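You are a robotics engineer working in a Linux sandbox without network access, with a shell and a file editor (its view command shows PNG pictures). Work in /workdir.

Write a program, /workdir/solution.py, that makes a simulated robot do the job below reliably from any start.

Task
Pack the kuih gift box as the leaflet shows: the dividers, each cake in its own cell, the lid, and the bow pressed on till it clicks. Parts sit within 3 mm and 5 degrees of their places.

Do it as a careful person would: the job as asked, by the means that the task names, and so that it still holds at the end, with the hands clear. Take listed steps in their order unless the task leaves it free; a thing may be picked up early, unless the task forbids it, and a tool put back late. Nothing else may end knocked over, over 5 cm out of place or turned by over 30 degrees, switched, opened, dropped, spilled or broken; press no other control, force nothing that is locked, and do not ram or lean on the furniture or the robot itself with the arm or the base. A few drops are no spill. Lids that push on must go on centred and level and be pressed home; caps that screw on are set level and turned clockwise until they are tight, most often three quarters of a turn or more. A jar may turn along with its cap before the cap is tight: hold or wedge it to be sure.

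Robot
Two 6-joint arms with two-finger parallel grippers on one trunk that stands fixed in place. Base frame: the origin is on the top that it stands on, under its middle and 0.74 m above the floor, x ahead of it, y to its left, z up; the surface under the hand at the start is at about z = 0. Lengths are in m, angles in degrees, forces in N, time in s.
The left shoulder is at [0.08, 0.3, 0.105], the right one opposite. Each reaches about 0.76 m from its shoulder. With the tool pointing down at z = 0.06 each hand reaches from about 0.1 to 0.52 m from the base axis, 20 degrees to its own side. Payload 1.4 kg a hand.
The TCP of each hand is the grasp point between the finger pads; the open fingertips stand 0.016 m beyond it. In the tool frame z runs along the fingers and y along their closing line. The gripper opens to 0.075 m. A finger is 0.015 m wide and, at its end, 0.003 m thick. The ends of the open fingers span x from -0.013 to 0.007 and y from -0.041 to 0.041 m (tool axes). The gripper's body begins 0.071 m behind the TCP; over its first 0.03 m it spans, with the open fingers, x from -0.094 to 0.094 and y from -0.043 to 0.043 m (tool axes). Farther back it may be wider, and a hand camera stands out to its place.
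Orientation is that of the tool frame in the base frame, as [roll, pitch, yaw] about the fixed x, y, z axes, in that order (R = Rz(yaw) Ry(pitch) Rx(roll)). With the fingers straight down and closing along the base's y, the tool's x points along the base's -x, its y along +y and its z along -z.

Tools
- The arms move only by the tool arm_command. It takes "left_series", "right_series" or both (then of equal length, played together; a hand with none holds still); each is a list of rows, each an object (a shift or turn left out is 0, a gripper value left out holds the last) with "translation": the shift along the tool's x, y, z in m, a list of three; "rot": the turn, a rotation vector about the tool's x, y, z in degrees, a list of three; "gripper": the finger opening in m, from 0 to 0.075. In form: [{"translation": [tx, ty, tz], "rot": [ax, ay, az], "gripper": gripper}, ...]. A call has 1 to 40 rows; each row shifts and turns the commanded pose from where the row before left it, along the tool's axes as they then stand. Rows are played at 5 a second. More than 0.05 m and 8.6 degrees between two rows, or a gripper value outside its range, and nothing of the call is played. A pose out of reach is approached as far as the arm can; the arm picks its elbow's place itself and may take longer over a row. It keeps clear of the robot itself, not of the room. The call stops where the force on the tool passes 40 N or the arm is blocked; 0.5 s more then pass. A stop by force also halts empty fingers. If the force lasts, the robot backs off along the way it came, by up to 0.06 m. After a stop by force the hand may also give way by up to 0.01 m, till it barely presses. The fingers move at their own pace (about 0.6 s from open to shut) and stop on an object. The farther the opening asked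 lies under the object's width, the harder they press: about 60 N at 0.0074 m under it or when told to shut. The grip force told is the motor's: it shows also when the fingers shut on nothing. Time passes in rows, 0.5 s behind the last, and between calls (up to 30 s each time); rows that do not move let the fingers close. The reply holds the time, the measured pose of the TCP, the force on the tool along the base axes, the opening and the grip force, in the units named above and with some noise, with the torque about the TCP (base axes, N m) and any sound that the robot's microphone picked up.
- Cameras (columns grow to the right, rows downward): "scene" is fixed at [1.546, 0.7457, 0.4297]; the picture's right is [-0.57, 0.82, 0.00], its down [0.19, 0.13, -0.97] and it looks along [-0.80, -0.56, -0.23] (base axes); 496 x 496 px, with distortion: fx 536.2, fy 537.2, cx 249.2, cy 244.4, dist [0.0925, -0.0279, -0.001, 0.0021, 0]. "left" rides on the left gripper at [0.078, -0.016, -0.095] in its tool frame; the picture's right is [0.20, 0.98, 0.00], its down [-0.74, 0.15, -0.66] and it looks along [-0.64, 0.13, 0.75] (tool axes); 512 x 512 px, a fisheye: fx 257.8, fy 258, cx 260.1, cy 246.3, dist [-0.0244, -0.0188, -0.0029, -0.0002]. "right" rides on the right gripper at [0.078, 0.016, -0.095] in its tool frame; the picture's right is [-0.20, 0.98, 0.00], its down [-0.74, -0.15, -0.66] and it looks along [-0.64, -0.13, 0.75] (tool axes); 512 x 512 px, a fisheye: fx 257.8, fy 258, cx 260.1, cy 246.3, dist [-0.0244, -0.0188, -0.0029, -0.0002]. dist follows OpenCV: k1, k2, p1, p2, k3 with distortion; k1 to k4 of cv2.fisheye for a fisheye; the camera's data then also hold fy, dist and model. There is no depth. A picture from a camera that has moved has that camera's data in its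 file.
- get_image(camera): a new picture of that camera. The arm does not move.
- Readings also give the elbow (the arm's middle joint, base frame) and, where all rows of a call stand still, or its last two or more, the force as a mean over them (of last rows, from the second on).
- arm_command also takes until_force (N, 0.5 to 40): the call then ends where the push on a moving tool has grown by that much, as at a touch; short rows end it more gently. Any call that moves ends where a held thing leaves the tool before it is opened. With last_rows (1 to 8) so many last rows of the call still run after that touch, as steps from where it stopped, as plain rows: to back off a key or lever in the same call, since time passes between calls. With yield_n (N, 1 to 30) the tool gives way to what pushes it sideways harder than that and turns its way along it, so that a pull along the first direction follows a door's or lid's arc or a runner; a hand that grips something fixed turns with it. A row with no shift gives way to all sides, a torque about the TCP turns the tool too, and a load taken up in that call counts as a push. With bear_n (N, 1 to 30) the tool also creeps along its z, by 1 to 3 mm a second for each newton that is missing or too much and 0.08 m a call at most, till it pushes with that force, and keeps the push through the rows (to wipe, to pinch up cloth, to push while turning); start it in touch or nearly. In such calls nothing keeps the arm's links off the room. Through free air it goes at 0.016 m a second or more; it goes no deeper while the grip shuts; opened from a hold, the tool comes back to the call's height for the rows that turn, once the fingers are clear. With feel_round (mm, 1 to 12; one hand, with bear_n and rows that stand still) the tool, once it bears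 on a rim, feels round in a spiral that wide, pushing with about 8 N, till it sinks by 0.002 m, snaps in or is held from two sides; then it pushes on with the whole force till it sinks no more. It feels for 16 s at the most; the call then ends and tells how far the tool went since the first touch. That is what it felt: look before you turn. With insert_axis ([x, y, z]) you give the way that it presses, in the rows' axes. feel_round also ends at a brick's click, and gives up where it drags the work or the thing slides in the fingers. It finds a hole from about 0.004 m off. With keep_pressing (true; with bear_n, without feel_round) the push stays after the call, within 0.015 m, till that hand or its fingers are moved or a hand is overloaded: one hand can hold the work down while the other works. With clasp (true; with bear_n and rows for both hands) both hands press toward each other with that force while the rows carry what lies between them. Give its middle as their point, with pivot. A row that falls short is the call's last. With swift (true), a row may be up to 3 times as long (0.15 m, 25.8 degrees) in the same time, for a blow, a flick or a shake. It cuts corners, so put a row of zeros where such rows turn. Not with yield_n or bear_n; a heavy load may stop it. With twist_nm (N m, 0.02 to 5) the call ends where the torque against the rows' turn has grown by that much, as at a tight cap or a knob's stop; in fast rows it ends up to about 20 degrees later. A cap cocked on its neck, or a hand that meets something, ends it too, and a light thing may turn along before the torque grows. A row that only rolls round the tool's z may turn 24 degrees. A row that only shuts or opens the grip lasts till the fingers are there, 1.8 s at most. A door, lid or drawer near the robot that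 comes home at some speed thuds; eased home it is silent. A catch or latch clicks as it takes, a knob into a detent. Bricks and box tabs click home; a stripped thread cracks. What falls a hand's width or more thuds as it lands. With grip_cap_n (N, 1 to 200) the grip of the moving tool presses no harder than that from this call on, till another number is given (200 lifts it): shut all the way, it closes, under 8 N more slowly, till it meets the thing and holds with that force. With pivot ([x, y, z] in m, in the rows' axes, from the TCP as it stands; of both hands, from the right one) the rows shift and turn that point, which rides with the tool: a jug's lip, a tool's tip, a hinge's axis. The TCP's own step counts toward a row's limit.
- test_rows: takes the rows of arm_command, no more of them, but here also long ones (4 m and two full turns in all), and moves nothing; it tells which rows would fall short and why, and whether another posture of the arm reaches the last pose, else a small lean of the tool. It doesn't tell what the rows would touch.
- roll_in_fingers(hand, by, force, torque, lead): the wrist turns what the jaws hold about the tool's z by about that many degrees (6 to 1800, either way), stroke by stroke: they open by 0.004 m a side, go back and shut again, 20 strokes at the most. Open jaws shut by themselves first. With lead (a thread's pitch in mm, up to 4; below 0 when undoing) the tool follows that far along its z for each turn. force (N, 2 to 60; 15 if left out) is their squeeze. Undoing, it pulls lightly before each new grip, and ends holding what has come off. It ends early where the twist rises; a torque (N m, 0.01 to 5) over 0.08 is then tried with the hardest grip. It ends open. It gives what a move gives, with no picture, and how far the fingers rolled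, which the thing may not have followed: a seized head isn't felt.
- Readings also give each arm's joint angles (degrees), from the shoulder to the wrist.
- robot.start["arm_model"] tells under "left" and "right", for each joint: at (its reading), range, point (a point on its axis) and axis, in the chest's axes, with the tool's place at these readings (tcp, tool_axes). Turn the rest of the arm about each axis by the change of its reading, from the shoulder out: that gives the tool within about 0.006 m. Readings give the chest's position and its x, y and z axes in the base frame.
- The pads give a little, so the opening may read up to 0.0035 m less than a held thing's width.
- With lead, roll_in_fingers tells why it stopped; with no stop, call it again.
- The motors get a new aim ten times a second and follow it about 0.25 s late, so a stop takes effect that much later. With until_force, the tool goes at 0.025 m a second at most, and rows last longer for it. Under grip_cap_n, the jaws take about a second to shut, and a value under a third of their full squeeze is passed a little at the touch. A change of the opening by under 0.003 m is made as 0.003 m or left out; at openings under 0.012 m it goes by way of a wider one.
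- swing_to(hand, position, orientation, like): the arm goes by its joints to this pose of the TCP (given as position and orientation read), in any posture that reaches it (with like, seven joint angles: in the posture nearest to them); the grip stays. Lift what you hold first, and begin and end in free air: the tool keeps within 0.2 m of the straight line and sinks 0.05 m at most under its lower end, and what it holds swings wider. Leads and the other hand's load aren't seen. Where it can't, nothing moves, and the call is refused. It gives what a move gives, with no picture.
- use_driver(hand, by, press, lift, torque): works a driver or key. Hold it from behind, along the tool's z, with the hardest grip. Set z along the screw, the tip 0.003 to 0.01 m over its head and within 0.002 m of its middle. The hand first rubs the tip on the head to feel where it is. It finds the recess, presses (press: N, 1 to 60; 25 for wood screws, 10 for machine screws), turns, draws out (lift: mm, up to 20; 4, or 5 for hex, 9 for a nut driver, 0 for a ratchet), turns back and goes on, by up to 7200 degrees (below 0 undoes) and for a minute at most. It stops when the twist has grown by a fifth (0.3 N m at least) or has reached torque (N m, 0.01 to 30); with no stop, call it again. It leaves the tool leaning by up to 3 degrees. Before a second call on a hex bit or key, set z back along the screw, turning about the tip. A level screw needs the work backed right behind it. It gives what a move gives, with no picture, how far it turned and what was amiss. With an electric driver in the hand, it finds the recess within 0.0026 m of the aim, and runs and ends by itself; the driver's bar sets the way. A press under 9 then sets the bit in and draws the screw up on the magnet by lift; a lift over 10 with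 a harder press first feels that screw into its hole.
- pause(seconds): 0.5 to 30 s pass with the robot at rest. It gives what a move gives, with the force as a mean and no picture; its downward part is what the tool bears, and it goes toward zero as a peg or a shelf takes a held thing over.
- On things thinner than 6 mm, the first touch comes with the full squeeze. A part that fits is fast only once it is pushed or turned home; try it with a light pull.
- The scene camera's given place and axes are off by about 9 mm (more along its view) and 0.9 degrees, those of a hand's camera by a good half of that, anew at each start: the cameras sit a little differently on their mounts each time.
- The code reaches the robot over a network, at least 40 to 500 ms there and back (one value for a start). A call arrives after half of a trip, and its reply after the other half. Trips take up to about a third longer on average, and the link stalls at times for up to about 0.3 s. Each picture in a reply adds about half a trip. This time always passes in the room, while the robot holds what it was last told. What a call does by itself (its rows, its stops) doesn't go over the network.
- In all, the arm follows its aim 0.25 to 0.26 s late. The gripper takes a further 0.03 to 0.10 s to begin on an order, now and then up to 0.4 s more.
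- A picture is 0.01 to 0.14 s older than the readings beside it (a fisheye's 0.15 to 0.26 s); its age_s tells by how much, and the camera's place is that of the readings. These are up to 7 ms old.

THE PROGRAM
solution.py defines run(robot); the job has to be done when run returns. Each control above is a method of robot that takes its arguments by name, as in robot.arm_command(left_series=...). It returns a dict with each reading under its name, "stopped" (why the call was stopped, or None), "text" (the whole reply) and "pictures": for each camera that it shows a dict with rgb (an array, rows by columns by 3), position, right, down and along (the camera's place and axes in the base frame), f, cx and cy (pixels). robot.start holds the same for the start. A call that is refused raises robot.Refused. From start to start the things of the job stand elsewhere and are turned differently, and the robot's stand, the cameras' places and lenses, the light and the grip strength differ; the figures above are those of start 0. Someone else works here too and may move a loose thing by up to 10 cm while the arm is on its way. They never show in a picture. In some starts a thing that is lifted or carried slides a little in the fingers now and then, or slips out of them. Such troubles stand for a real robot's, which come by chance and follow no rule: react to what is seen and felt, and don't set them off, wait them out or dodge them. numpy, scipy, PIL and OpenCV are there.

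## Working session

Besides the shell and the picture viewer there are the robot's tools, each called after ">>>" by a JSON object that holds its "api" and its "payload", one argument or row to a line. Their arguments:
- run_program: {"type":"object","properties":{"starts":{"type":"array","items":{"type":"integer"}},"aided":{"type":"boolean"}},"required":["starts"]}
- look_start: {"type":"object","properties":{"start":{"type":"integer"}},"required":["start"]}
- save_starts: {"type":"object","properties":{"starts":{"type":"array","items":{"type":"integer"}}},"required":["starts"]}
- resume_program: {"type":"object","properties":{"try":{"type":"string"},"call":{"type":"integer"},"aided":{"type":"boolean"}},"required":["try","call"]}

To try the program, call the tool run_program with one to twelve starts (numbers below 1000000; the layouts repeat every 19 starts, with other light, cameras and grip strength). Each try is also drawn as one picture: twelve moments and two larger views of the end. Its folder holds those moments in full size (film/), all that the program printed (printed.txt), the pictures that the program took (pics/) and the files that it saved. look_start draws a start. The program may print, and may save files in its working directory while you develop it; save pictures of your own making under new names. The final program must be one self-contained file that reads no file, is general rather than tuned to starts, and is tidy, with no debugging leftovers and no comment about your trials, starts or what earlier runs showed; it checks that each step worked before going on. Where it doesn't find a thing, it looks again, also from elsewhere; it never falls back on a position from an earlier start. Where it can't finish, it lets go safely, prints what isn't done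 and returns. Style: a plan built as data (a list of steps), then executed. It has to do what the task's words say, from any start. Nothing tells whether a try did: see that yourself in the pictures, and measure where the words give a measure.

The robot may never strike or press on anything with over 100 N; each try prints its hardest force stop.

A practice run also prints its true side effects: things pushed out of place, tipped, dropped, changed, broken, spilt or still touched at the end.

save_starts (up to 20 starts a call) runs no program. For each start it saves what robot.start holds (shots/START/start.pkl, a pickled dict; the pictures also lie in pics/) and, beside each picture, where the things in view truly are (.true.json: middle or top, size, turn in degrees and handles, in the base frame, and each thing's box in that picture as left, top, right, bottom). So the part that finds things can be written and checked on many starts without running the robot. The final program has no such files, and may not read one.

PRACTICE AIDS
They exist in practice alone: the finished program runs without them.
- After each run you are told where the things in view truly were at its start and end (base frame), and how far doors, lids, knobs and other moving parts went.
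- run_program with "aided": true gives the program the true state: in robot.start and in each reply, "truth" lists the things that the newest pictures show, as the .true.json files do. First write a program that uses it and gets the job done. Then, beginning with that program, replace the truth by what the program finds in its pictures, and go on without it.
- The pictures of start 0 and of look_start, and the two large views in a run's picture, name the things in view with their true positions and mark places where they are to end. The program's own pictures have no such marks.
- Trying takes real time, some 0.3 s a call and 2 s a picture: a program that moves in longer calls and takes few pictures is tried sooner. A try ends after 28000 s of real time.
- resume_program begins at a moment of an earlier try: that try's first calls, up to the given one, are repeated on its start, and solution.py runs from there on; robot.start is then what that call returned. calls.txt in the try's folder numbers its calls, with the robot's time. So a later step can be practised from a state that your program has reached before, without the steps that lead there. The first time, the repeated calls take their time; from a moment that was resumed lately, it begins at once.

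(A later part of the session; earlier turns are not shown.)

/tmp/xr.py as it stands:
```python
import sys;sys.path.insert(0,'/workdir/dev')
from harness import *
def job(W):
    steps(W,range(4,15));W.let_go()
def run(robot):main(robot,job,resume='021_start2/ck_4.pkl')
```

```bash
cd /workdir/dev; cat src/h_moves.py src/i_ways.py
```

```text
# ---------------------------------------------------------------- getting about

def leaning(tilt):
    """The tool pointing down and ahead along x, tilted by so many degrees from upright."""
    return about(1, np.pi - np.asarray(tilt) * DEG)


def raised(poses, up, back=0.):
    return shift(z=up) @ poses @ shift(z=-back)


def stance(arm, heading, out, up, tilt):
    """The posture with the TCP at this heading (degrees), distance and height from the arm's base."""
    return arm.chain.joints(frame(arm.chain.base) @ about(2, np.asarray(heading) * DEG) @ shift(out, 0, up) @ leaning(tilt))


TUCKED = (.2, .32, 45)
# Where each hand looks from when things are sought: heading toward the other arm, distance, height, tilt.
LOOKOUTS = [(0, .22, .32, 45), (35, .28, .25, 22), (65, .27, .25, 22), (35, .3, .32, 50), (-10, .28, .25, 22)]
FAR_LOOKOUTS = [(heading, out, up, tilt) for out, up, tilt in ((.45, .2, 40), (.3, .17, 10), (.56, .16, 45))
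                for heading in (20, 45, -5, 70, -30, 90)]
TRAVEL = np.array([.45, .35, .3, .2, .15, .1])      # roughly how far each joint carries the hand (m a radian)


class Mover(World):
    """Moves the arms so that they keep clear of everything."""

    def __init__(self, robot):
        super().__init__(robot)
        self.dice = np.random.default_rng(1)

    def room(self, arm, q, opening=None, but=(), load=None, alone=False):
        """The least gap between the arm in each posture, with its load, and anything else."""
        balls, other = arm.balls(q, opening), self.other(arm)
        hand, own = balls[..., :-9, :], balls[..., -9:-6, :]
        balls = np.delete(balls, -9, -2)
        if load is not None:
            balls = np.concatenate([carry(arm.flange.pose_at(q) @ load[1], load[0].bulk.balls), balls], -2)
        theirs = other.balls(other.q)[np.r_[0, 1, -25:0]]
        gaps = [(balls[..., 2] - balls[..., 3]).min(-1), TRUNK.gap(np.eye(4), np.delete(balls, [-8, -7], -2))]
        for some, more, spare in [(hand, own, .01)] + [(balls[..., ::2, :], theirs, .03)] * (not alone):
            apart = norm(some[..., :, None, :3] - more[..., None, :, :3]) - some[..., 3:] - more[..., None, :, 3]
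            gaps.append(apart.min((-1, -2)) - spare)
        for thing in self.found(arm.held, *but):
            gaps.append(thing.bulk.gap(thing.pose, balls) - .008 * (thing is self.leaflet))
        return np.min(gaps, 0)

    def route(self, arm, goal, margin=.014):
        """The shortest clear way to a posture over straight stretches of the joints, or None."""
        load = arm.held and (arm.held, arm.held.local)
        ends = np.array([arm.q, goal])
        tools, rooms = arm.flange.pose_at(ends), self.room(arm, ends, load=load)
        lifted = [arm.joints_for(raised(tools, up, back)) for up, back in ((.02, .02), (.04, 0), (.05, .05), (.1, .05), (.15, .15))]
        headings = np.sort(ends[:, 0]) / DEG + [-40, 40]
        drawn = stance(arm, *self.dice.uniform([headings[0], .2, .1, 10], [headings[1], .55, .35, 55], (40, 4)).T)
        drawn[:, 4:] = self.dice.random((40, 1)) * ends[self.dice.integers(2, size=40), 4:]
        stops = np.concatenate([*lifted, stance(arm, ends[:, 0] / DEG, *TUCKED), drawn])
        stops = stops[np.isfinite(arm.strain(stops))]
        stops = np.r_[ends, stops[self.room(arm, stops, load=load) > margin]]
        lengths = norm((stops[:, None] - stops) * TRAVEL) + .03
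        checked = set()
        while True:
            before = dijkstra(lengths, indices=1, return_predecessors=True)[1]
            if before[0] < 0:
                return None
            way = [0]
            while way[-1] != 1:
                way.append(before[way[-1]])
            for a, b in set(zip(way, way[1:])) - checked:
                q = np.linspace(stops[a], stops[b], int(lengths[a, b] / .012) + 2)
                away = norm(arm.flange.pose_at(q)[:, None, :3, 3] - tools[:, :3, 3])
                if (self.room(arm, q, load=load) < np.minimum((rooms - MM + .15 * away).min(1), margin)).any():
                    lengths[a, b] = lengths[b, a] = 0
                    break
                checked.add((a, b))
            else:
                return stops[way[1:]]

    def go(self, arm, goal, grip=None):
        """Travels to a posture."""
        way = self.route(arm, goal)
        if way is None:
            raise Setback('no clear way')
        for q in way:
            if arm.follow([q], .025 if arm.held else .04, free=True, grip=grip):
                raise Setback('the arm was stopped on its way')

    def park(self, arm):
        """Tucks an arm in, turned away from the other one."""
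        headings = np.array([10, 0, 20, -10, -20, -35]) * np.sign(arm.chain.base[1])
        q = stance(arm, headings, *TUCKED)
        q = q[np.argmax(np.minimum(self.room(arm, q), .04))]
        if norm(q - arm.q) > .1:
            self.go(arm, q)

    def use(self, arm):
        """Gets the other arm out of this one's way."""
        self.park(self.other(arm))
        return arm

    def rise(self):
        """Lifts both hands from where they start, before anything is known of the table."""
        for arm in self.arms:
            arm.follow([stance(arm, arm.q[0] / DEG, *place) for place in ((.33, .2, 15), (.22, .32, 45))], .04)

    def complete(self):
        return all(thing.found and not thing.missed for thing in self.things)

    def scan(self, lookouts, done):
        """Looks from one lookout after the other until done says so."""
        for arm in self.arms:
            for k, (heading, *place) in enumerate(lookouts):
                q = stance(arm, -heading * np.sign(arm.chain.base[1]), *place)
                if done():
                    return True
                if np.isfinite(arm.strain(q)) and self.room(arm, q, .075) > .02 and self.route(arm, q) is not None:
                    self.go(arm, q, grip=(.075, .05, .03, .015)[k % 4])
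                    self.look(arm)
            self.go(arm, stance(arm, 0, *TUCKED))
        return done()

    def vantages(self, arm, point):
        """Postures from which this hand's camera has the point in free view, the best first."""
        heading = np.arctan2(*(point - arm.chain.base)[1::-1])
        turn, tilt, far = self.dice.uniform([-40, 0, .2], [40, 55, .5], (300, 3)).T
        poses = (frame(point) @ about(2, heading + turn * DEG) @ leaning(tilt)
                 @ frame(far[:, None] * [.25, 0, -.97] - arm.camera.local[:3, 3]))
        q = arm.joints_for(poses)
        cost = arm.strain(q) + 8 * far + tilt / 60 + self.dice.random(300) * .5
        best = np.argsort(cost)[:min(40, np.isfinite(cost).sum())]
        best = best[self.room(arm, q[best]) > .025]
        return [(cost[k], arm, q[k]) for k in best]

    def inspect(self, thing):
        """Looks at a thing from close by, from elsewhere if need be, and at last all over the table."""
        for _ in range(3):
            choices = [choice for arm in self.arms for choice in self.vantages(arm, thing.pose[:3, 3])[:1]]
            if choices:
                _, arm, q = min(choices, key=lambda choice: choice[0])
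                self.go(self.use(arm), q)
                if self.look(arm, thing):
                    return
        thing.missed = True
        if not any(self.scan(lookouts, lambda: not thing.missed) for lookouts in (LOOKOUTS, FAR_LOOKOUTS)):
            raise Setback(f'the {thing.kind} is nowhere to be seen')

    def survey(self):
        """Finds everything, and learns on the way how the arms and cameras truly stand."""
        self.scan(LOOKOUTS, lambda: False)
        if self.leaflet.found:
            self.scan(FAR_LOOKOUTS, lambda: all(thing.found for thing in self.things))
        missing = [thing.kind for thing in self.things if not thing.found]
        if missing:
            raise Setback('not found: ' + ', '.join(missing))
# ---------------------------------------------------------------- choosing grips

def pinch(x, low, tilt):
    """The tool in a thing's axes, its pads at x and its lowest point at low (mm), tilted by so many degrees."""
    rise = 9 * np.sin(abs(tilt) * DEG) + 8 * np.cos(tilt * DEG)
    return shift(x * MM, 0, (low + rise) * MM) @ leaning(tilt) @ shift(2 * MM, 0, -6 * MM)


def fingertip(tilt):
    """The tool, tilted by so many degrees, with the end of its shut fingers at the origin."""
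    return leaning(tilt) @ shift(-np.minimum(3 + np.asarray(tilt) / 3, 6.5) * MM, 0, -14.5 * MM)


class Hold:
    """The ways to grip a kind of thing: variants (tool pose, cost), each in all turns of the thing's symmetry."""

    def __init__(self, turns, variants, width, spare, force, shut=0):
        poses, costs = zip(*variants)
        self.turns = about(2, np.arange(turns) * 2 * np.pi / turns)[:, None]
        self.grasps = self.turns @ np.array(poses)
        self.costs, self.width, self.spare, self.force = np.array(costs), width * MM, spare * MM, force
        self.shut = shut * MM


def upright(low, tilts):
    return [(pinch(0, low, tilt), ((tilt - 12) / 30) ** 2) for tilt in tilts]


CAKE_TILTS = (-8, 2, 12, 20, 28, 35, 42)
DIVIDER = Hold(2, [(pinch(x, 12.5, tilt), (tilt / 50) ** 4 + max(-x - 50 + tilt / 3, 0) ** 2 / 1500)
                   for x in (-77, -70, -62, -54, -46, -8) for tilt in (0, 10, 20, 28, 35, 41, 46, 50, 53, 55)], 3, 14, 200)
HOLDS = {
    'yellow divider': DIVIDER,
    'white divider': DIVIDER,
    **{tint + ' cake': Hold(4, upright(6, CAKE_TILTS), 32, 18, 3, 28) for tint in ('pink', 'yellow', 'blue', 'green')},
    'red cake': Hold(24, upright(4.5, CAKE_TILTS), 35, 18, 3, 30.5),
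    'lid': Hold(4, [(about(2, turn * DEG) @ pose, cost) for turn in range(0, 90, 15)
                    for pose, cost in upright(19.5, (0, 10, 18, 25, 32, 38, 44))], 15.6, 22, 200),
    'bow': Hold(24, upright(13, CAKE_TILTS), 45, 17, 3, 36),
    'box': Hold(4, [(shift(0, 91.5 * MM) @ about(2, turn) @ pinch(x, 23, tilt), (tilt / 45) ** 2 + abs(x) / 150)
                    for turn in (0, np.pi) for x in (-59, 0, 59) for tilt in (0, 12, 24, 36, 46)], 3, 18, 30),
}
PICK_LIFTS = ((0, 0), (.012, .003), (.028, .028))       # up and back along the tool: at the thing, above it, hovering
PUT_LIFTS = ((0, 0), (.05, 0))


@dataclass
class Way:
    """One way to do a step: the arm, the thing, the tool in the thing's axes and the thing's place in the box."""
    cost: float
    arm: Arm
    thing: Thing
    grasp: np.ndarray
    place: np.ndarray


class Planner(Mover):
    """Weighs the grips by reach and by room."""

    def __init__(self, robot):
        super().__init__(robot)
        self.packed, self.clicked = {}, False

    def efforts(self, arm, poses, lifts, opening=None, but=()):
        """The cost of having the tool at each pose and above it; room counts if an opening is given."""
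        q = arm.joints_for(np.array([raised(poses, *lift) for lift in lifts]))
        cost = arm.strain(q).max(0)
        able = np.isfinite(cost)
        if opening and able.any():
            room = self.room(arm, q[:, able], opening, but, alone=True).min(0)
            cost[able] += np.where(room > MM, 3 * MM / np.maximum(room, MM), np.inf)
        return cost

    def grasps(self, thing):
        """The tool's possible poses in a thing's axes, by turn and variant; a held thing has but one variant."""
        hold = HOLDS[thing.kind]
        return hold.turns @ inv(thing.local) if self.holder(thing) else hold.grasps

    def picks(self, arm, thing, but=()):
        hold = HOLDS[thing.kind]
        if self.holder(thing):
            return np.where((np.arange(len(hold.turns))[:, None] == 0) & (arm.held is thing), 0, np.inf)
        under = [self.rack] * ('divider' in thing.kind) + [self.tray] * ('cake' in thing.kind)
        return hold.costs + self.efforts(arm, thing.pose @ hold.grasps, PICK_LIFTS, hold.width + hold.spare,
                                         (thing, *under, *but))

    def puts(self, arm, step, boxes, but=None):
        places = boxes @ raised(step.place, .008 * ('divider' in step.kind))
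        poses = places[..., None, None, :, :] @ self.grasps(self.spares(step)[0])
        return self.efforts(arm, poses, PUT_LIFTS, but and HOLDS[step.kind].width + 5 * MM, but)

    def spares(self, step):
        """The parts that may serve for a step: the one that it has begun with, or else those not yet packed."""
        if step in self.packed:
            return [self.packed[step]]
        return [thing for thing in self.found(*self.packed.values()) if thing.kind == step.kind]

    def way(self, step, things=None):
        """The best way to do a step with the box where it stands, or None."""
        best, grasps = None, self.grasps(self.spares(step)[0])
        for arm, thing in itertools.product(self.arms, things or self.spares(step)):
            picks = self.picks(arm, thing)
            if np.isfinite(picks).any():
                puts = self.puts(arm, step, self.box.pose, (thing,))
                costs = picks.min(0) + puts.min(0) + .3 * norm(arm.pose[:3, 3] - thing.pose[:3, 3])
                k = costs.argmin()
                if costs[k] < (best.cost if best else np.inf):
                    grasp = grasps[picks[:, k].argmin(), k]
                    best = Way(costs[k], arm, thing, grasp, step.place @ grasps[puts[:, k].argmin(), k] @ inv(grasp))
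        return best

    def contents(self):
        return [thing for thing in self.found() if thing.parent is self.box]

    def footing(self, plan, poses, half=97):
        """The least room round a square footprint at each pose."""
        points = np.concatenate([square(half, 0, 7), brick((-half, half), (-half, half), [0]), square(55, 0), square(18, 0, 1)])
        return View.sample(plan, self.cells(apply(poses, points * MM))).min(-1)

    def slide(self, thing, goal, plan):
        """A way for a flat thing over the table to a goal, as a stack of poses, or None."""
        start, parts = thing.pose, np.linspace(0, 1, 13)
        corners = [goal, frame(goal[:3, 3], start[:3, :3]), frame(start[:3, 3], goal[:3, :3])]
        for corner in corners:
            poses = np.r_[between(start, corner, parts), between(corner, goal, parts[1:])]
            room = self.footing(plan, poses)
            if (room >= np.minimum(room[0] - 2 * MM, .008)).all():
                return poses

    def drag(self, poses):
        """The best arm and grip on the box's wall to lead it through these poses, or None."""
        hold, choices = HOLDS['box'], []
        grasps, inside = hold.grasps.reshape(-1, 4, 4), self.contents()
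        for arm in (arm for arm in self.arms if arm.held is None):
            cost = self.picks(arm, self.box).ravel() + arm.strain(arm.joints_for(poses[:, None] @ grasps)).max(0)
            choices += [(cost[k], arm, grasps[k]) for k in np.argsort(cost)[:8] if np.isfinite(cost[k])]
        for _, arm, grasp in sorted(choices, key=lambda choice: choice[0]):
            q = arm.joints_for(np.r_[poses @ grasp, [raised(poses[-1] @ grasp, *PICK_LIFTS[-1])]])
            if np.isfinite(arm.strain(q)).all() and self.room(arm, q, .02, (self.box, *inside), alone=True).min() > 6 * MM:
                return arm, grasp

    def haul(self):
        """How best to draw the lid nearer with the fingertips on its top: the arm, its poses and the lid's, or None."""
        lid, choices = self.lid, []
        here, plan, parts = lid.local, self.floor_plan(lid), np.linspace(0, 1, 9)
        for arm, turn, far in itertools.product(self.arms, np.arange(-45, 46, 15) * DEG, np.arange(.05, .25, .03)):
            heading = np.arctan2(*(here[:3, 3] - arm.chain.base)[1::-1])
            pull = -about(2, heading + turn)[:3, 0]
            path = frame(parts[:, None] * far * pull) @ here
            room = self.footing(plan, path)
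            if (room >= np.minimum(room[0] - 2 * MM, .012)).all():
                lid.local = path[-1]
                choices.append((min(self.picks(arm, lid).min(), 20) + 20 * max(norm(path[-1, :3, 3] - arm.chain.base) - .6, 0)
                                + 3 * far + abs(turn), arm, heading, pull, path))
                lid.local = here
        for _, arm, heading, pull, path in sorted(choices, key=lambda choice: choice[0]):
            spots = path[:, :3, 3] + pull * min(.078 / abs(pull @ here[:3, :2]).max(), .1) + [0, 0, LID_TOP]
            for first, last in itertools.combinations_with_replacement((20, 30, 38, 45, 50, 55), 2):
                poses = frame(spots) @ about(2, heading) @ fingertip(last + (first - last) * parts)
                q = arm.joints_for(np.r_[poses, raised(poses[[0, -1]], *PICK_LIFTS[-1])])
                if arm.strain(q).max() < 1 and self.room(arm, q, 0, (lid,), alone=True).min() > 7 * MM:
                    return arm, poses, path

    def poke(self, point):
        """The best arm and tool pose to press on a point from above."""
        tilts, choices = np.arange(0, 50, 5), []
        for arm in self.arms:
            poses = frame(point) @ about(2, np.arctan2(*(point - arm.chain.base)[1::-1])) @ fingertip(tilts)
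            costs = self.efforts(arm, poses, ((-.01, 0), (.04, 0))) + tilts / 30 + norm(arm.pose[:3, 3] - point)
            choices.append((costs.min(), arm, poses[costs.argmin()]))
        return min(choices, key=lambda choice: choice[0])[1:]

    def ease(self, steps):
        """What these steps cost on average with the box where it stands; the first of them has to be possible."""
        total = 0
        for step in steps:
            ways = [self.way(step, [thing]) for thing in self.spares(step)]
            costs = [way.cost if way else 20 for way in ways]
            if step is steps[0] and min(costs) >= 20:
                return np.inf
            total += np.mean(costs)
        return total / len(steps)

    def stand(self, steps):
        """A better stand for the box, with its way there and the grip for it; None if it is well where it is."""
        box, plan = self.box, self.floor_plan(self.box)
        here, now, inside = box.local, self.ease(steps), self.contents()
        if now < 2:
            return None
        spots = GRID[::4, ::4][plan[::4, ::4] > .1]
        spots = spots[norm(spots - here[:2, 3]) < .4]
        turns = np.arange(-90, 90, 15)[:, None] * DEG
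        poses = flat(*spots.T, yaw_of(here) + turns).reshape(-1, 4, 4)
        poses = poses[self.footing(plan, poses) > .012]
        turned = abs(wrap(yaw_of(poses) - yaw_of(here), 2 * np.pi if inside else np.pi / 2))
        fuss = .5 + norm(poses[:, :2, 3] - here[:2, 3]) + .15 * turned
        rough = fuss.copy()
        for step in steps:
            costs = np.full((len(self.spares(step)), len(poses)), 20.)
            for arm in self.arms:
                picks = np.array([self.picks(arm, thing, (box,)).min(0) for thing in self.spares(step)])
                if np.isfinite(picks).any():
                    costs = np.minimum(costs, (picks[:, None] + self.puts(arm, step, poses).min(1)).min(-1))
            rough += costs.mean(0) / len(steps)
        best, tried = None, 0
        for k in np.argsort(rough):
            if rough[k] > now - .1 or tried > (12 if best else 80):
                break
            if not np.isfinite(rough[k]):
                continue
            relabel = 0 if inside else np.round((yaw_of(poses[k]) - yaw_of(here)) / (np.pi / 2)) * np.pi / 2
            goal = poses[k] @ about(2, -relabel)
            path = self.slide(box, goal, plan)
            if path is None:
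                continue
            tried += 1
            rough[(norm(poses[:, :2, 3] - goal[:2, 3]) < .03) & (abs(wrap(yaw_of(poses) - yaw_of(poses[k]))) < .3)] = np.inf
            box.local = poses[k]
            cost = self.ease(steps) + fuss[k]
            box.local = here
            grip = cost < now and self.drag(path)
            if grip:
                now, best = cost, (path, *grip, relabel)
        return best
```

```bash
cd /workdir/dev; cat src/j_work.py src/k_plan.py; cat xf.py harness.py res.sh build.py
```

```text
# ---------------------------------------------------------------- the work

TRIES = 7
SET_DOWN = spread(1.5, 1.5, 1.5, 1, 1, 2)       # how far a thing may move as the fingers shut on it or let it go
ON_TABLE = spread(2, 2, .3, .1, .1, 1.5)


class Packer(Planner):
    """Does the steps of the plan, and checks each."""

    def confirm(self, arm, *things):
        """Makes sure by a picture that these things are there, and about where they were thought to be."""
        expected = [thing.pose for thing in things]
        self.look(arm, *things)
        for thing, pose in zip(things, expected):
            if thing.seen != self.looks:
                raise Setback(f'the {thing.kind} is not seen', thing)
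            if thing.parent is not arm.tool and self.astray(thing, pose, .012, 10 * DEG):
                raise Setback(f'the {thing.kind} is not where it was')

    @staticmethod
    def astray(thing, pose, *limits):
        """Whether a thing is farther from a pose than a distance or an angle, in all turns of its symmetry."""
        turns = len(HOLDS[thing.kind].turns)
        spin = yaw_of(inv(pose) @ thing.pose)
        return (apart(pose @ about(2, spin - wrap(spin, 2 * np.pi / turns) * (turns < 8)), thing.pose) > limits).any()

    def shift_tool(self, arm, *goals, stride=.01):
        if arm.line(*goals, stride=stride):
            raise Setback('the hand was stopped')

    def lower(self, arm, *goals, within=6 * MM, stride=.004):
        """Lowers a held part slowly, and makes sure that it has not come to rest on something."""
        self.shift_tool(arm, *goals, stride=stride)
        if (arm.pose - goals[-1])[2, 3] > within:
            raise Setback(f'the {arm.held.kind} is caught on its way down')

    def back_off(self, arm):
        """Lifts the tool clear: straight up, or backward too where the reach runs out."""
        upward = raised(arm.pose, .05)
        if arm.strain(arm.joints_for(upward)) < .6:
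            self.shift_tool(arm, upward)
        else:
            self.shift_tool(arm, *[raised(arm.pose, *lift) for lift in PICK_LIFTS[1:]], stride=.008)

    @staticmethod
    def grips(arm, hold):
        """Shuts the fingers; tells whether they have a thing of the right width between them."""
        width = arm.grip(hold.shut, hold.force)
        return .35 * hold.width < width < hold.width + 4 * MM and arm.squeeze > .8

    def seize(self, arm, thing, grasp):
        """Brings the open fingers round a thing, looking on the way, and shuts them."""
        hold = HOLDS[thing.kind]
        self.go(self.use(arm), arm.joints_for(raised(thing.pose @ grasp, *PICK_LIFTS[-1])), grip=hold.width + hold.spare)
        self.confirm(arm, thing)
        self.shift_tool(arm, raised(thing.pose @ grasp, *PICK_LIFTS[1]))
        self.confirm(arm, thing)
        arm.settle(thing.pose @ grasp, MM * (1 + arm.strain(arm.q)))
        if not self.grips(arm, hold):
            arm.grip(hold.width + hold.spare)
            raise Setback(f'the grip on the {thing.kind} is amiss', thing)
        arm.held, thing.home = thing, thing.pose
        squared = untwist(inv(arm.pose) @ thing.pose @ grasp) * [1, 0, 1, 0, 1, 0]
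        thing.put(arm.tool, arm.pose @ twist(squared) @ inv(grasp), IN_PADS * .6 if 'divider' in thing.kind else SET_DOWN)

    def release(self, arm, parent, spare=8 * MM):
        thing, arm.held = arm.held, None
        thing.put(parent, thing.pose, SET_DOWN)
        arm.grip(HOLDS[thing.kind].width + spare)

    def lay_flat(self, thing, doubt, parent=None):
        pose = thing.pose
        thing.put(parent, flat(*pose[:2, 3], yaw_of(pose), self.level(thing.kind, pose)), doubt)

    def stage(self, steps):
        """Slides the box by its wall to where these steps are in good reach."""
        stand = self.stand(steps)
        if stand:
            path, arm, grasp, relabel = stand
            if (apart(path[0], path[-1]) > (.02, 2 * DEG)).any():
                self.seize(arm, self.box, grasp)
                self.shift_tool(arm, *raised(path[1:] @ grasp, 1.5 * MM), path[-1] @ grasp, stride=.012)
                self.release(arm, None, 14 * MM)
                self.lay_flat(self.box, ON_TABLE)
                self.back_off(arm)
                self.confirm(arm, self.box)
            self.box.relabel(relabel)

    def draw_lid(self):
        """Draws the lid nearer with the shut fingertips bearing lightly on its top."""
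        haul = self.haul()
        if haul is None:
            raise Setback('the lid is out of reach', self.lid)
        arm, poses, path = haul
        self.go(self.use(arm), arm.joints_for(raised(poses[0], *PICK_LIFTS[-1])), grip=0)
        self.confirm(arm, self.lid)
        self.shift_tool(arm, raised(poses[0], *PICK_LIFTS[1]), raised(poses[0], -6 * MM))
        self.lid.put(None, path[-1], ROUGH)
        self.shift_tool(arm, *raised(poses[1:], -9 * MM), stride=.008)
        self.back_off(arm)
        self.inspect(self.lid)

    def bearing(self, way, offset):
        """The tool pose that has the held part at its place, but for an offset in the place's axes."""
        return self.seat(way.thing, way.place) @ offset @ inv(way.thing.local)

    def seat(self, thing, place):
        """A place in the base frame; the bow's goes by the lid as it truly sits."""
        pose = self.box.pose @ place
        return frame(apply(self.lid.pose, [(0, 0, STUD_FOOT)])[0], pose[:3, :3]) if thing is self.bow else pose

    def set_cake(self, way):
        arm = way.arm
        self.shift_tool(arm, self.bearing(way, shift(z=.04)))
        self.confirm(arm, way.thing, self.box)
        self.lower(arm, self.bearing(way, shift(z=.038)), self.bearing(way, shift(z=.005)), stride=.008)
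        arm.settle(self.bearing(way, shift(z=.003)), .7 * MM)
        arm.line(self.bearing(way, shift(z=-MM)))
        self.release(arm, self.box)
        self.lay_flat(way.thing, ON_TABLE, self.box)

    def slot_divider(self, way):
        """Dips the far end in behind the rim, leads it to the far wall and lowers the near end after it."""
        arm, ahead = way.arm, -np.sign(way.grasp[0, 0])

        def pose(height, along, dip):
            far_end = shift(ahead * LENGTH / 2)
            return self.bearing(way, shift(ahead * along, 0, height - FLOOR) @ far_end @ about(1, ahead * dip * DEG) @ inv(far_end))

        self.shift_tool(arm, pose(.05, -.009, 2), pose(.036, -.009, 4.5))
        for height in (.033, .032):
            self.confirm(arm, way.thing, self.box)
            arm.settle(pose(height, -.009, 4.5), MM, .12)
        heights = FLOOR + np.arange(0, .011, MM)
        q = arm.joints_for(np.array([pose(height, 0, 0) for height in heights]))
        low = heights[np.argmax(np.r_[self.room(arm, q, .011)[:-1] > MM, True])]
        self.shift_tool(arm, pose(.032, .002, 4.5), stride=.004)
        self.lower(arm, pose(.031, .003, 0), pose(.02, .003, 0))
        self.lower(arm, pose(low - 2 * MM, .002, 0), within=7 * MM)
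        self.release(arm, self.box)
        way.thing.put(self.box, self.box.pose @ way.place, IN_SLOTS)

    def press_on(self, way):
        """Lowers the lid or the bow onto its seat, centred and level; the lid is pressed home as it is held."""
        arm, under = way.arm, self.lid if way.thing is self.bow else self.box
        self.shift_tool(arm, self.bearing(way, shift(z=.024)))
        for height in (.019, .018):
            self.confirm(arm, way.thing, under)
            arm.settle(self.bearing(way, shift(z=height)), .7 * MM, way.thing.shape.radius)
        self.shift_tool(arm, self.bearing(way, shift(z=.004)), stride=.004)
        self.clicked = arm.press(15 if way.thing is self.lid else 2) and way.thing is self.bow
        self.release(arm, self.box, 12 * MM)

    def click_bow(self):
        """Presses on the bow's top with the shut fingertips till it clicks."""
        top = lambda: apply(self.bow.pose, [(0, 0, self.bow.shape.high[2])])[0]
        arm, pose = self.poke(top())
        self.go(self.use(arm), arm.joints_for(raised(pose, .03)))
        arm.grip(0, 20)
        self.confirm(arm, self.bow, self.lid)
        pose = frame(top() - (pose @ [.003, 0, .0145, 0])[:3], pose[:3, :3])
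        arm.settle(raised(pose, .005))
        self.shift_tool(arm, pose)
        self.clicked = arm.press(37)
        self.back_off(arm)
        self.look(arm, self.bow, self.lid)

    def sits(self, step, within=2.2 * MM):
        """Whether the step's part is seen at its place; before saying no, looks again from elsewhere."""
        thing = self.packed.get(step)
        if thing is None or thing.parent is not self.box:
            return False
        for again in (False, True):
            if again or thing.seen != self.looks or step.family == 'divider':
                self.inspect(thing)
            if step.family == 'divider':
                ends = apply(inv(self.box.pose @ step.place) @ thing.pose, brick((-.085, .085), [0], [HEIGHT]))
                if (abs(ends[:, 1:] - [0, HEIGHT]) < 3.5 * MM).all():
                    thing.put(self.box, self.box.pose @ step.place, SNUG)
                    return True
            elif not self.astray(thing, self.seat(thing, step.place), within, 3.5 * DEG):
                return True
        return False

    def choose(self, step, ahead):
        """A way to do a step; the lid or the box is first brought within reach where that is needed."""
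        way = self.way(step)
        if step.kind == 'lid' and self.lid.parent is None and not (way and way.cost < 1.5):
            self.draw_lid()
            way = self.way(step)
        if way is None:
            self.stage([step] + [later for later in ahead if later.family == step.family])
            way = self.way(step)
        if way is None:
            raise Setback(f'there is no way to take the {step.kind} to its place', *self.spares(step))
        return way

    def bring(self, step, way):
        """Takes a part and brings it to its place."""
        arm, thing = way.arm, way.thing
        if arm.held is None:
            self.seize(arm, thing, way.grasp)
            self.packed[step] = thing
            self.back_off(arm)
            self.confirm(arm, thing)
        self.go(self.use(arm), arm.joints_for(self.bearing(way, shift(z=PUT_LIFTS[-1][0]))))
        self.confirm(arm, thing, self.lid if thing is self.bow else self.box)
        dict(divider=self.slot_divider, cake=self.set_cake, lid=self.press_on, bow=self.press_on)[step.family](way)
        self.back_off(arm)
        self.look(arm, thing, *[self.box] * (not self.covered(self.box)))

    def pack(self, step, ahead):
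        """Does a step, unless it is done, and checks it."""
        within = dict(lid=3.5, bow=3.5).get(step.kind, 2.2) * MM
        if not self.sits(step, within):
            self.bring(step, self.choose(step, ahead))
            if not self.sits(step, within):
                raise Setback(f'the {step.kind} does not sit right')
        if step.kind == 'bow' and not self.clicked:
            self.click_bow()
            if not (self.clicked and self.sits(step, within)):
                raise Setback('the bow has not clicked home')

    def recover(self, doubted):
        """Gets the hands clear after a setback, and looks for what is in doubt."""
        for arm in self.arms:
            thing = arm.held
            if thing is self.box:
                self.release(arm, None, 14 * MM)
                self.lay_flat(thing, ON_TABLE)
            elif thing and not self.grips(arm, HOLDS[thing.kind]):
                arm.held, doubted = None, {thing, *doubted}
                self.lay_flat(thing, ROUGH)
            if arm.pose[2, 3] < .07:
                self.back_off(arm)
        for thing in doubted:
            if not self.holder(thing):
                self.inspect(thing)

    def persist(self, job, *details):
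        """Does a job, and takes it up afresh after a setback."""
        doubted = None
        for _ in range(TRIES):
            try:
                if doubted is not None:
                    self.recover(doubted)
                return job(*details)
            except (Setback, self.robot.Refused) as setback:
                print('Setback:', setback)
                doubted = getattr(setback, 'doubted', ())
        raise Setback('too many setbacks')

    def do(self, plan, k):
        step, ahead = plan[k], plan[k + 1:]
        if step.family in ('divider', 'cake') and step.family != plan[k - 1].family:
            self.persist(self.stage, [step] + [later for later in ahead if later.family == step.family])
        self.persist(self.pack, step, ahead)

    def let_go(self):
        """Puts back what a hand still holds, and tucks both arms in."""
        for arm in self.arms:
            thing = arm.held
            try:
                if thing:
                    self.go(arm, arm.joints_for(raised(thing.home @ inv(thing.local), *PICK_LIFTS[-1])))
                    self.shift_tool(arm, *[raised(thing.home @ inv(thing.local), *lift) for lift in PICK_LIFTS[1::-1]])
            except (Setback, self.robot.Refused) as setback:
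                print('Setback:', setback)
            if thing:
                self.release(arm, None)
        for arm in self.arms:
            self.persist(self.withdraw, arm)

    def withdraw(self, arm):
        if arm.pose[2, 3] < .07:
            self.back_off(arm)
        self.park(arm)
# ---------------------------------------------------------------- the plan

@dataclass(eq=False)
class Step:
    """One part of the leaflet: its picture's number, the kind of part and its place in the box's axes."""
    picture: int
    kind: str
    place: np.ndarray

    @property
    def family(self):
        return self.kind.split()[-1]


def in_cell(picture, tint, column, row):
    return Step(picture, tint + ' cake', shift(column * PITCH, row * PITCH, FLOOR))


PLAN = [
    Step(2, 'yellow divider', flat(0, PITCH / 2, 0, FLOOR)),
    Step(2, 'yellow divider', flat(0, -PITCH / 2, 0, FLOOR)),
    Step(3, 'white divider', flat(PITCH / 2, 0, np.pi / 2, FLOOR)),
    Step(3, 'white divider', flat(-PITCH / 2, 0, np.pi / 2, FLOOR)),
    in_cell(4, 'yellow', 1, 1), in_cell(4, 'pink', 0, 1), in_cell(4, 'blue', -1, 1),
    in_cell(5, 'red', 0, 0), in_cell(5, 'green', 1, 0), in_cell(5, 'green', -1, 0),
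    in_cell(6, 'blue', 1, -1), in_cell(6, 'pink', 0, -1), in_cell(6, 'yellow', -1, -1),
    Step(7, 'lid', shift(z=LID_SEAT)),
    Step(8, 'bow', shift(z=LID_SEAT + STUD_FOOT)),
]
import sys;sys.path.insert(0,'/workdir/dev')
from harness import *
def job(W):
    W.rise();W.persist(W.survey);steps(W,range(15));W.let_go()
def run(robot):main(robot,job)
"""dev: runs a function on a Packer with logging, drawn pictures, checkpoints and a recording."""
import sys,os,time,traceback,pickle,copy;sys.path.insert(0,'/workdir/dev')
import sol,dbg,cv2,numpy as np
from sol import *
from rec import Recorder,Replay
np.set_printoptions(precision=1,suppress=True,linewidth=200)
U=spread(1,1,1,1,1,1)
LOG=[];CFG=dict(out='.',draw=True,base=0)
def log(*a):LOG.append(' '.join(str(x) for x in a))
def say(*a):log(*a);print(*a)
def calls(R):return CFG['base']+(len(R.log) if isinstance(R,Recorder) else R.n)
def patch(cls,name):
    def deco(f):
        old=getattr(cls,name);old=getattr(old,'orig',old)
        def new(s,*a,**k):return f(old,s,*a,**k)
        new.orig=old;setattr(cls,name,new)
    return deco
@patch(World,'look')
def _(f,W,arm,*wanted):
    r=f(W,arm,*wanted)
    log('look',W.looks,arm.side,dbg.tracks(W,wanted) if wanted else '','MISSED '+','.join(dbg.short(t) for t in W.things if t.missed) if any(t.missed for t in W.things) else '', 'inhand %s'%(untwist(arm.held.local)/U) if arm.held else '')
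    if CFG['draw']:cv2.imwrite(f"{CFG['out']}/L{W.looks:03d}.jpg",dbg.draw(W,arm,sol),[1,88])
    return r
@patch(World,'judge')
def _(f,W,arm,node,*a):
    m=f(W,arm,node,*a);node.latest=dbg.Brief(m);return m
@patch(Arm,'send')
def _(f,a,poses,grip=None,**kw):
    try:r=f(a,poses,grip,**kw);return r
    except Exception as e:r=repr(e);raise
    finally:
        if 'r' in locals():
            e=a.told(a.reply)
            ex=[x for x in a.reply['text'].split('\n') if not x.startswith(('left','right','time','chest'))]
            log(' ',calls(a.robot),'t%.0f'%a.reply['time'],a.side[0],len(poses),'p',a.pose[:3,3]*1e3,'lag',(poses[-1]-e)[:3,3]*1e3,'F',a.force,'w%.1f g%.1f'%(a.opening*1e3,a.reply[a.side+'_grip_force']),r or '',' '.join(ex)[:200])
@patch(Arm,'follow')
def _(f,a,path,stride,**kw):
    r=f(a,path,stride,**kw);g=a.chain.tool(np.array(path[-1]));e=a.chain.tool(a.q)
    LOG[-1]+=' miss %s %.1f'%((e-g)[:3,3]*1e3,sol.apart(e,g)[1]/DEG);return r
@patch(Setback,'__init__')
def _(f,e,*a):
    f(e,*a);log('SETBACK',a[0])
class P(pickle.Pickler):
    def persistent_id(s,o):
        if isinstance(o,(Recorder,Replay)):return 'robot'
        if isinstance(o,(View,Match)):return 'none'
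        if isinstance(o,Shape):return 'none'
        if isinstance(o,Step):return PLAN.index(o) if o in PLAN else None
        if isinstance(o,dict) and 'pictures' in o:return 'reply'
def ck(W,name):
    log('CK',name,calls(W.robot))
    with open(f"{CFG['out']}/ck_{name}.pkl",'wb') as f:P(f).dump((calls(W.robot),W))
def load(path,R):
    class Un(pickle.Unpickler):
        def persistent_load(s,i):return PLAN[i] if isinstance(i,int) else dict(robot=R,none=None,reply=R.start)[i]
    CFG['base'],W=Un(open(path,'rb')).load()
    for t in W.things:t.shape,t.bulk,t.family=(TOPS if t.parent is W.box and t.kind in TOPS else SHAPES)[t.kind],BULKS[t.kind],t.kind.split()[-1]
    for a in W.arms:a.shunned=getattr(a,'shunned',[])
    return W
def main(robot,job,out='.',resume=None):
    CFG.update(out=out,base=0);LOG.clear()
    R=robot if isinstance(robot,Replay) else Recorder(robot);W=load('/workdir/runs/'+resume,R) if resume else Packer(R);t0=time.time()
    try:job(W)
    except Replay.End as e:print('replay ends at',e)
    except Exception:
        print(traceback.format_exc()[-(60 if 'too many' in traceback.format_exc()[-40:] else 500):])
    print('real %.0fs cpu %.0fs looks %d calls %d'%(time.time()-t0,time.process_time(),W.looks,calls(R)))
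    open(out+'/log.txt','w').write('\n'.join(LOG)+'\n')
    if R is not robot:R.save();ck(W,'end')
    return W
def err(W,way):return untwist(inv(W.box.pose@way.place)@way.thing.pose)/U
@patch(Packer,'way')
def _(f,W,step,things=None):
    w=f(W,step,things)
    if things is None:log('WAY',step.kind,w and '%s %.1f tilt %.0f at %s'%(w.arm.side,w.cost,np.arccos(-w.grasp[2,2])/DEG,w.grasp[:3,3]*1e3))
    return w
@patch(Packer,'sits')
def _(f,W,step,*a):
    t=W.packed.get(step)
    if t is None or t.parent is not W.box:return f(W,step,*a)
    last=[t.pose];put=t.put
    t.put=lambda *x:(last.append(t.pose),put(*x))
    try:r=f(W,step,*a)
    finally:del t.put
    T=inv(W.seat(t,step.place))@(last[-1] if len(last)>1 else t.pose)
    log('SITS',step.kind,r,T[:3,3]*1e3,'%.1f %.1f'%(np.arccos(min(T[2,2],1))/DEG,wrap(yaw_of(T),np.pi/2)/DEG));return r
@patch(Packer,'stand')
def _(f,W,steps):
    t=time.process_time();r=f(W,steps)
    log('STAND',len(steps),r and '%s %s %.0f -> %s %.0f rel %.0f'%(r[1].side,r[0][0,:2,3]*1e3,yaw_of(r[0][0])/DEG,r[0][-1,:2,3]*1e3,yaw_of(r[0][-1])/DEG,r[3]/DEG),'%.0fs'%(time.process_time()-t));return r
def steps(W,ks):
    for k in ks:ck(W,k);W.do(PLAN,k)
#!/bin/bash
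# res.sh RUN k0 [k1]: builds a solution that resumes at step k0
cd /workdir/dev; sed "s/RUN/$1/; s/K0/$2/g; s/K1/${3:-15}/" xr.py > /tmp/xr.py; python3 build.py /tmp/xr.py; grep "CK $2 " ../runs/$1/log.txt
import glob,sys
def source(upto='z'):
    return '\n\n'.join(open(f).read().rstrip('\n')+'\n' for f in sorted(glob.glob('/workdir/dev/src/*.py')) if f.split('/')[-1][0]<=upto)
def load(upto='z',name='sol'):
    open(f'/workdir/dev/{name}.py','w').write(source(upto))
if __name__=='__main__':
    load()
    if len(sys.argv)>1:open('/workdir/solution.py','w').write(source() if sys.argv[1]=='final' else open(sys.argv[1]).read())
```

```bash
cd /workdir; ls runs; grep -v '^look' runs/026/log.txt | cut -c1-170 | sed -n 1,130p
```

```text
002_start1
003_start0
004_start0
005_start0
006_start0
007_start0
007_start14
007_start8
008_start0
008_start14
009_start20
009_start21
009_start25
009_start26
009_start28
009_start30
009_start34
009_start35
009_start36
010_start0
011_start0
012_start0
013_start0
014_start2
015_start2
016_start2
017_start2
018_start2
019_start2
020_start2
021_start2
022_start2
023_start2
024_start2
025_start2
026_start2grep: runs/026/log.txt: No such file or directory
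```

```bash
cd /workdir/dev; cat xr.py rl.py dbg.py rec.py | head -120
```

```text
import sys;sys.path.insert(0,'/workdir/dev')
from harness import *
def job(W):
    steps(W,range(K0,K1));W.let_go()
def run(robot):main(robot,job,resume='RUN/ck_K0.pkl')
"""rl.py RUN k look0 look1: replays a try from checkpoint k with the current code, as far as the calls agree."""
from harness import *
import os,re
run,k,a,b=sys.argv[1],sys.argv[2],int(sys.argv[3]),int(sys.argv[4])
R=Replay(f'/workdir/runs/{run}/rec.pkl');W=load(f'/workdir/runs/{run}/ck_{k}.pkl',R)
m=re.search(r"resume='(.*?)'",open(f'/workdir/runs/{run}/solution.py').read())
first=int(re.search(r'CK \w+ (\d+)',open(f'/workdir/runs/{run}/log.txt').read()).group(1)) if m else 0
R.n=CFG['base']-first;CFG.update(base=first,out='/tmp/rp');os.makedirs('/tmp/rp',exist_ok=True)
old=World.look
def look(W,arm,*w):
    r=old(W,arm,*w)
    if W.looks>=b:raise Replay.End()
    return r
World.look=look
try:steps(W,range(int(k),15))
except (Replay.End,Setback) as e:print('end',e)
for l in LOG:
    if not l.startswith(' ') and not(l.startswith('look') and int(l.split()[1])<a):print(l[:200])
import numpy as np,cv2
def short(t):return ''.join(w[0] for w in t.kind.split()) if ' ' in t.kind else t.kind
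def tracks(W,only=None):return ' '.join('%s:%d/%d/%d/%d'%(short(t),t.latest.share*100,t.latest.length,t.latest.area,t.latest.agrees*100) for t in (only or W.things) if hasattr(t,'latest') and t.latest.length>0)
def draw(W,a,S,scale=2):
    v=a.view;im=cv2.resize((255*np.clip(v.image[...,::-1]/255.,0,1)**.8).astype(np.uint8),None,fx=scale,fy=scale,interpolation=cv2.INTER_CUBIC)
    for t in W.found():
        pose=S.inv(a.camera.pose)@t.pose;o=S.Outline(v,t.shape,pose,a.scene(W.found(t)))
        for p in v.project(S.apply(pose,o.points)):
            cv2.circle(im,tuple(int(x) for x in np.round(((p+.5)*scale-.5)*16)),12,(255,255,0) if t.seen==W.looks else (0,0,255),-1,cv2.LINE_AA,4)
    return im[::-1,::-1].copy()
class Brief:
    def __init__(s,m):s.share,s.length,s.area,s.agrees=m.share,m.length,m.area,m.agrees
"""dev only: records every reply, so that a try can be replayed offline."""
import pickle,time,traceback,numpy as np,cv2
class Recorder:
    def __init__(s,robot):s.robot=robot;s.start=robot.start;s.Refused=robot.Refused;s.log=[];s.truth={}
    def __getattr__(s,name):
        def call(**kw):
            r=getattr(s.robot,name)(**kw);s.log.append((name,kw,r));return r
        return call
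    def save(s):pickle.dump((s.start,s.log),open('rec.pkl','wb'))
class Replay:
    class Refused(Exception):pass
    class End(BaseException):pass
    def __init__(s,path):s.start,s.log=pickle.load(open(path,'rb'));s.n=0
    def __getattr__(s,name):
        def call(**kw):
            if s.n>=len(s.log) or s.log[s.n][0]!=name:raise Replay.End(s.n)
            s.n+=1;return s.log[s.n-1][2]
        return call
```

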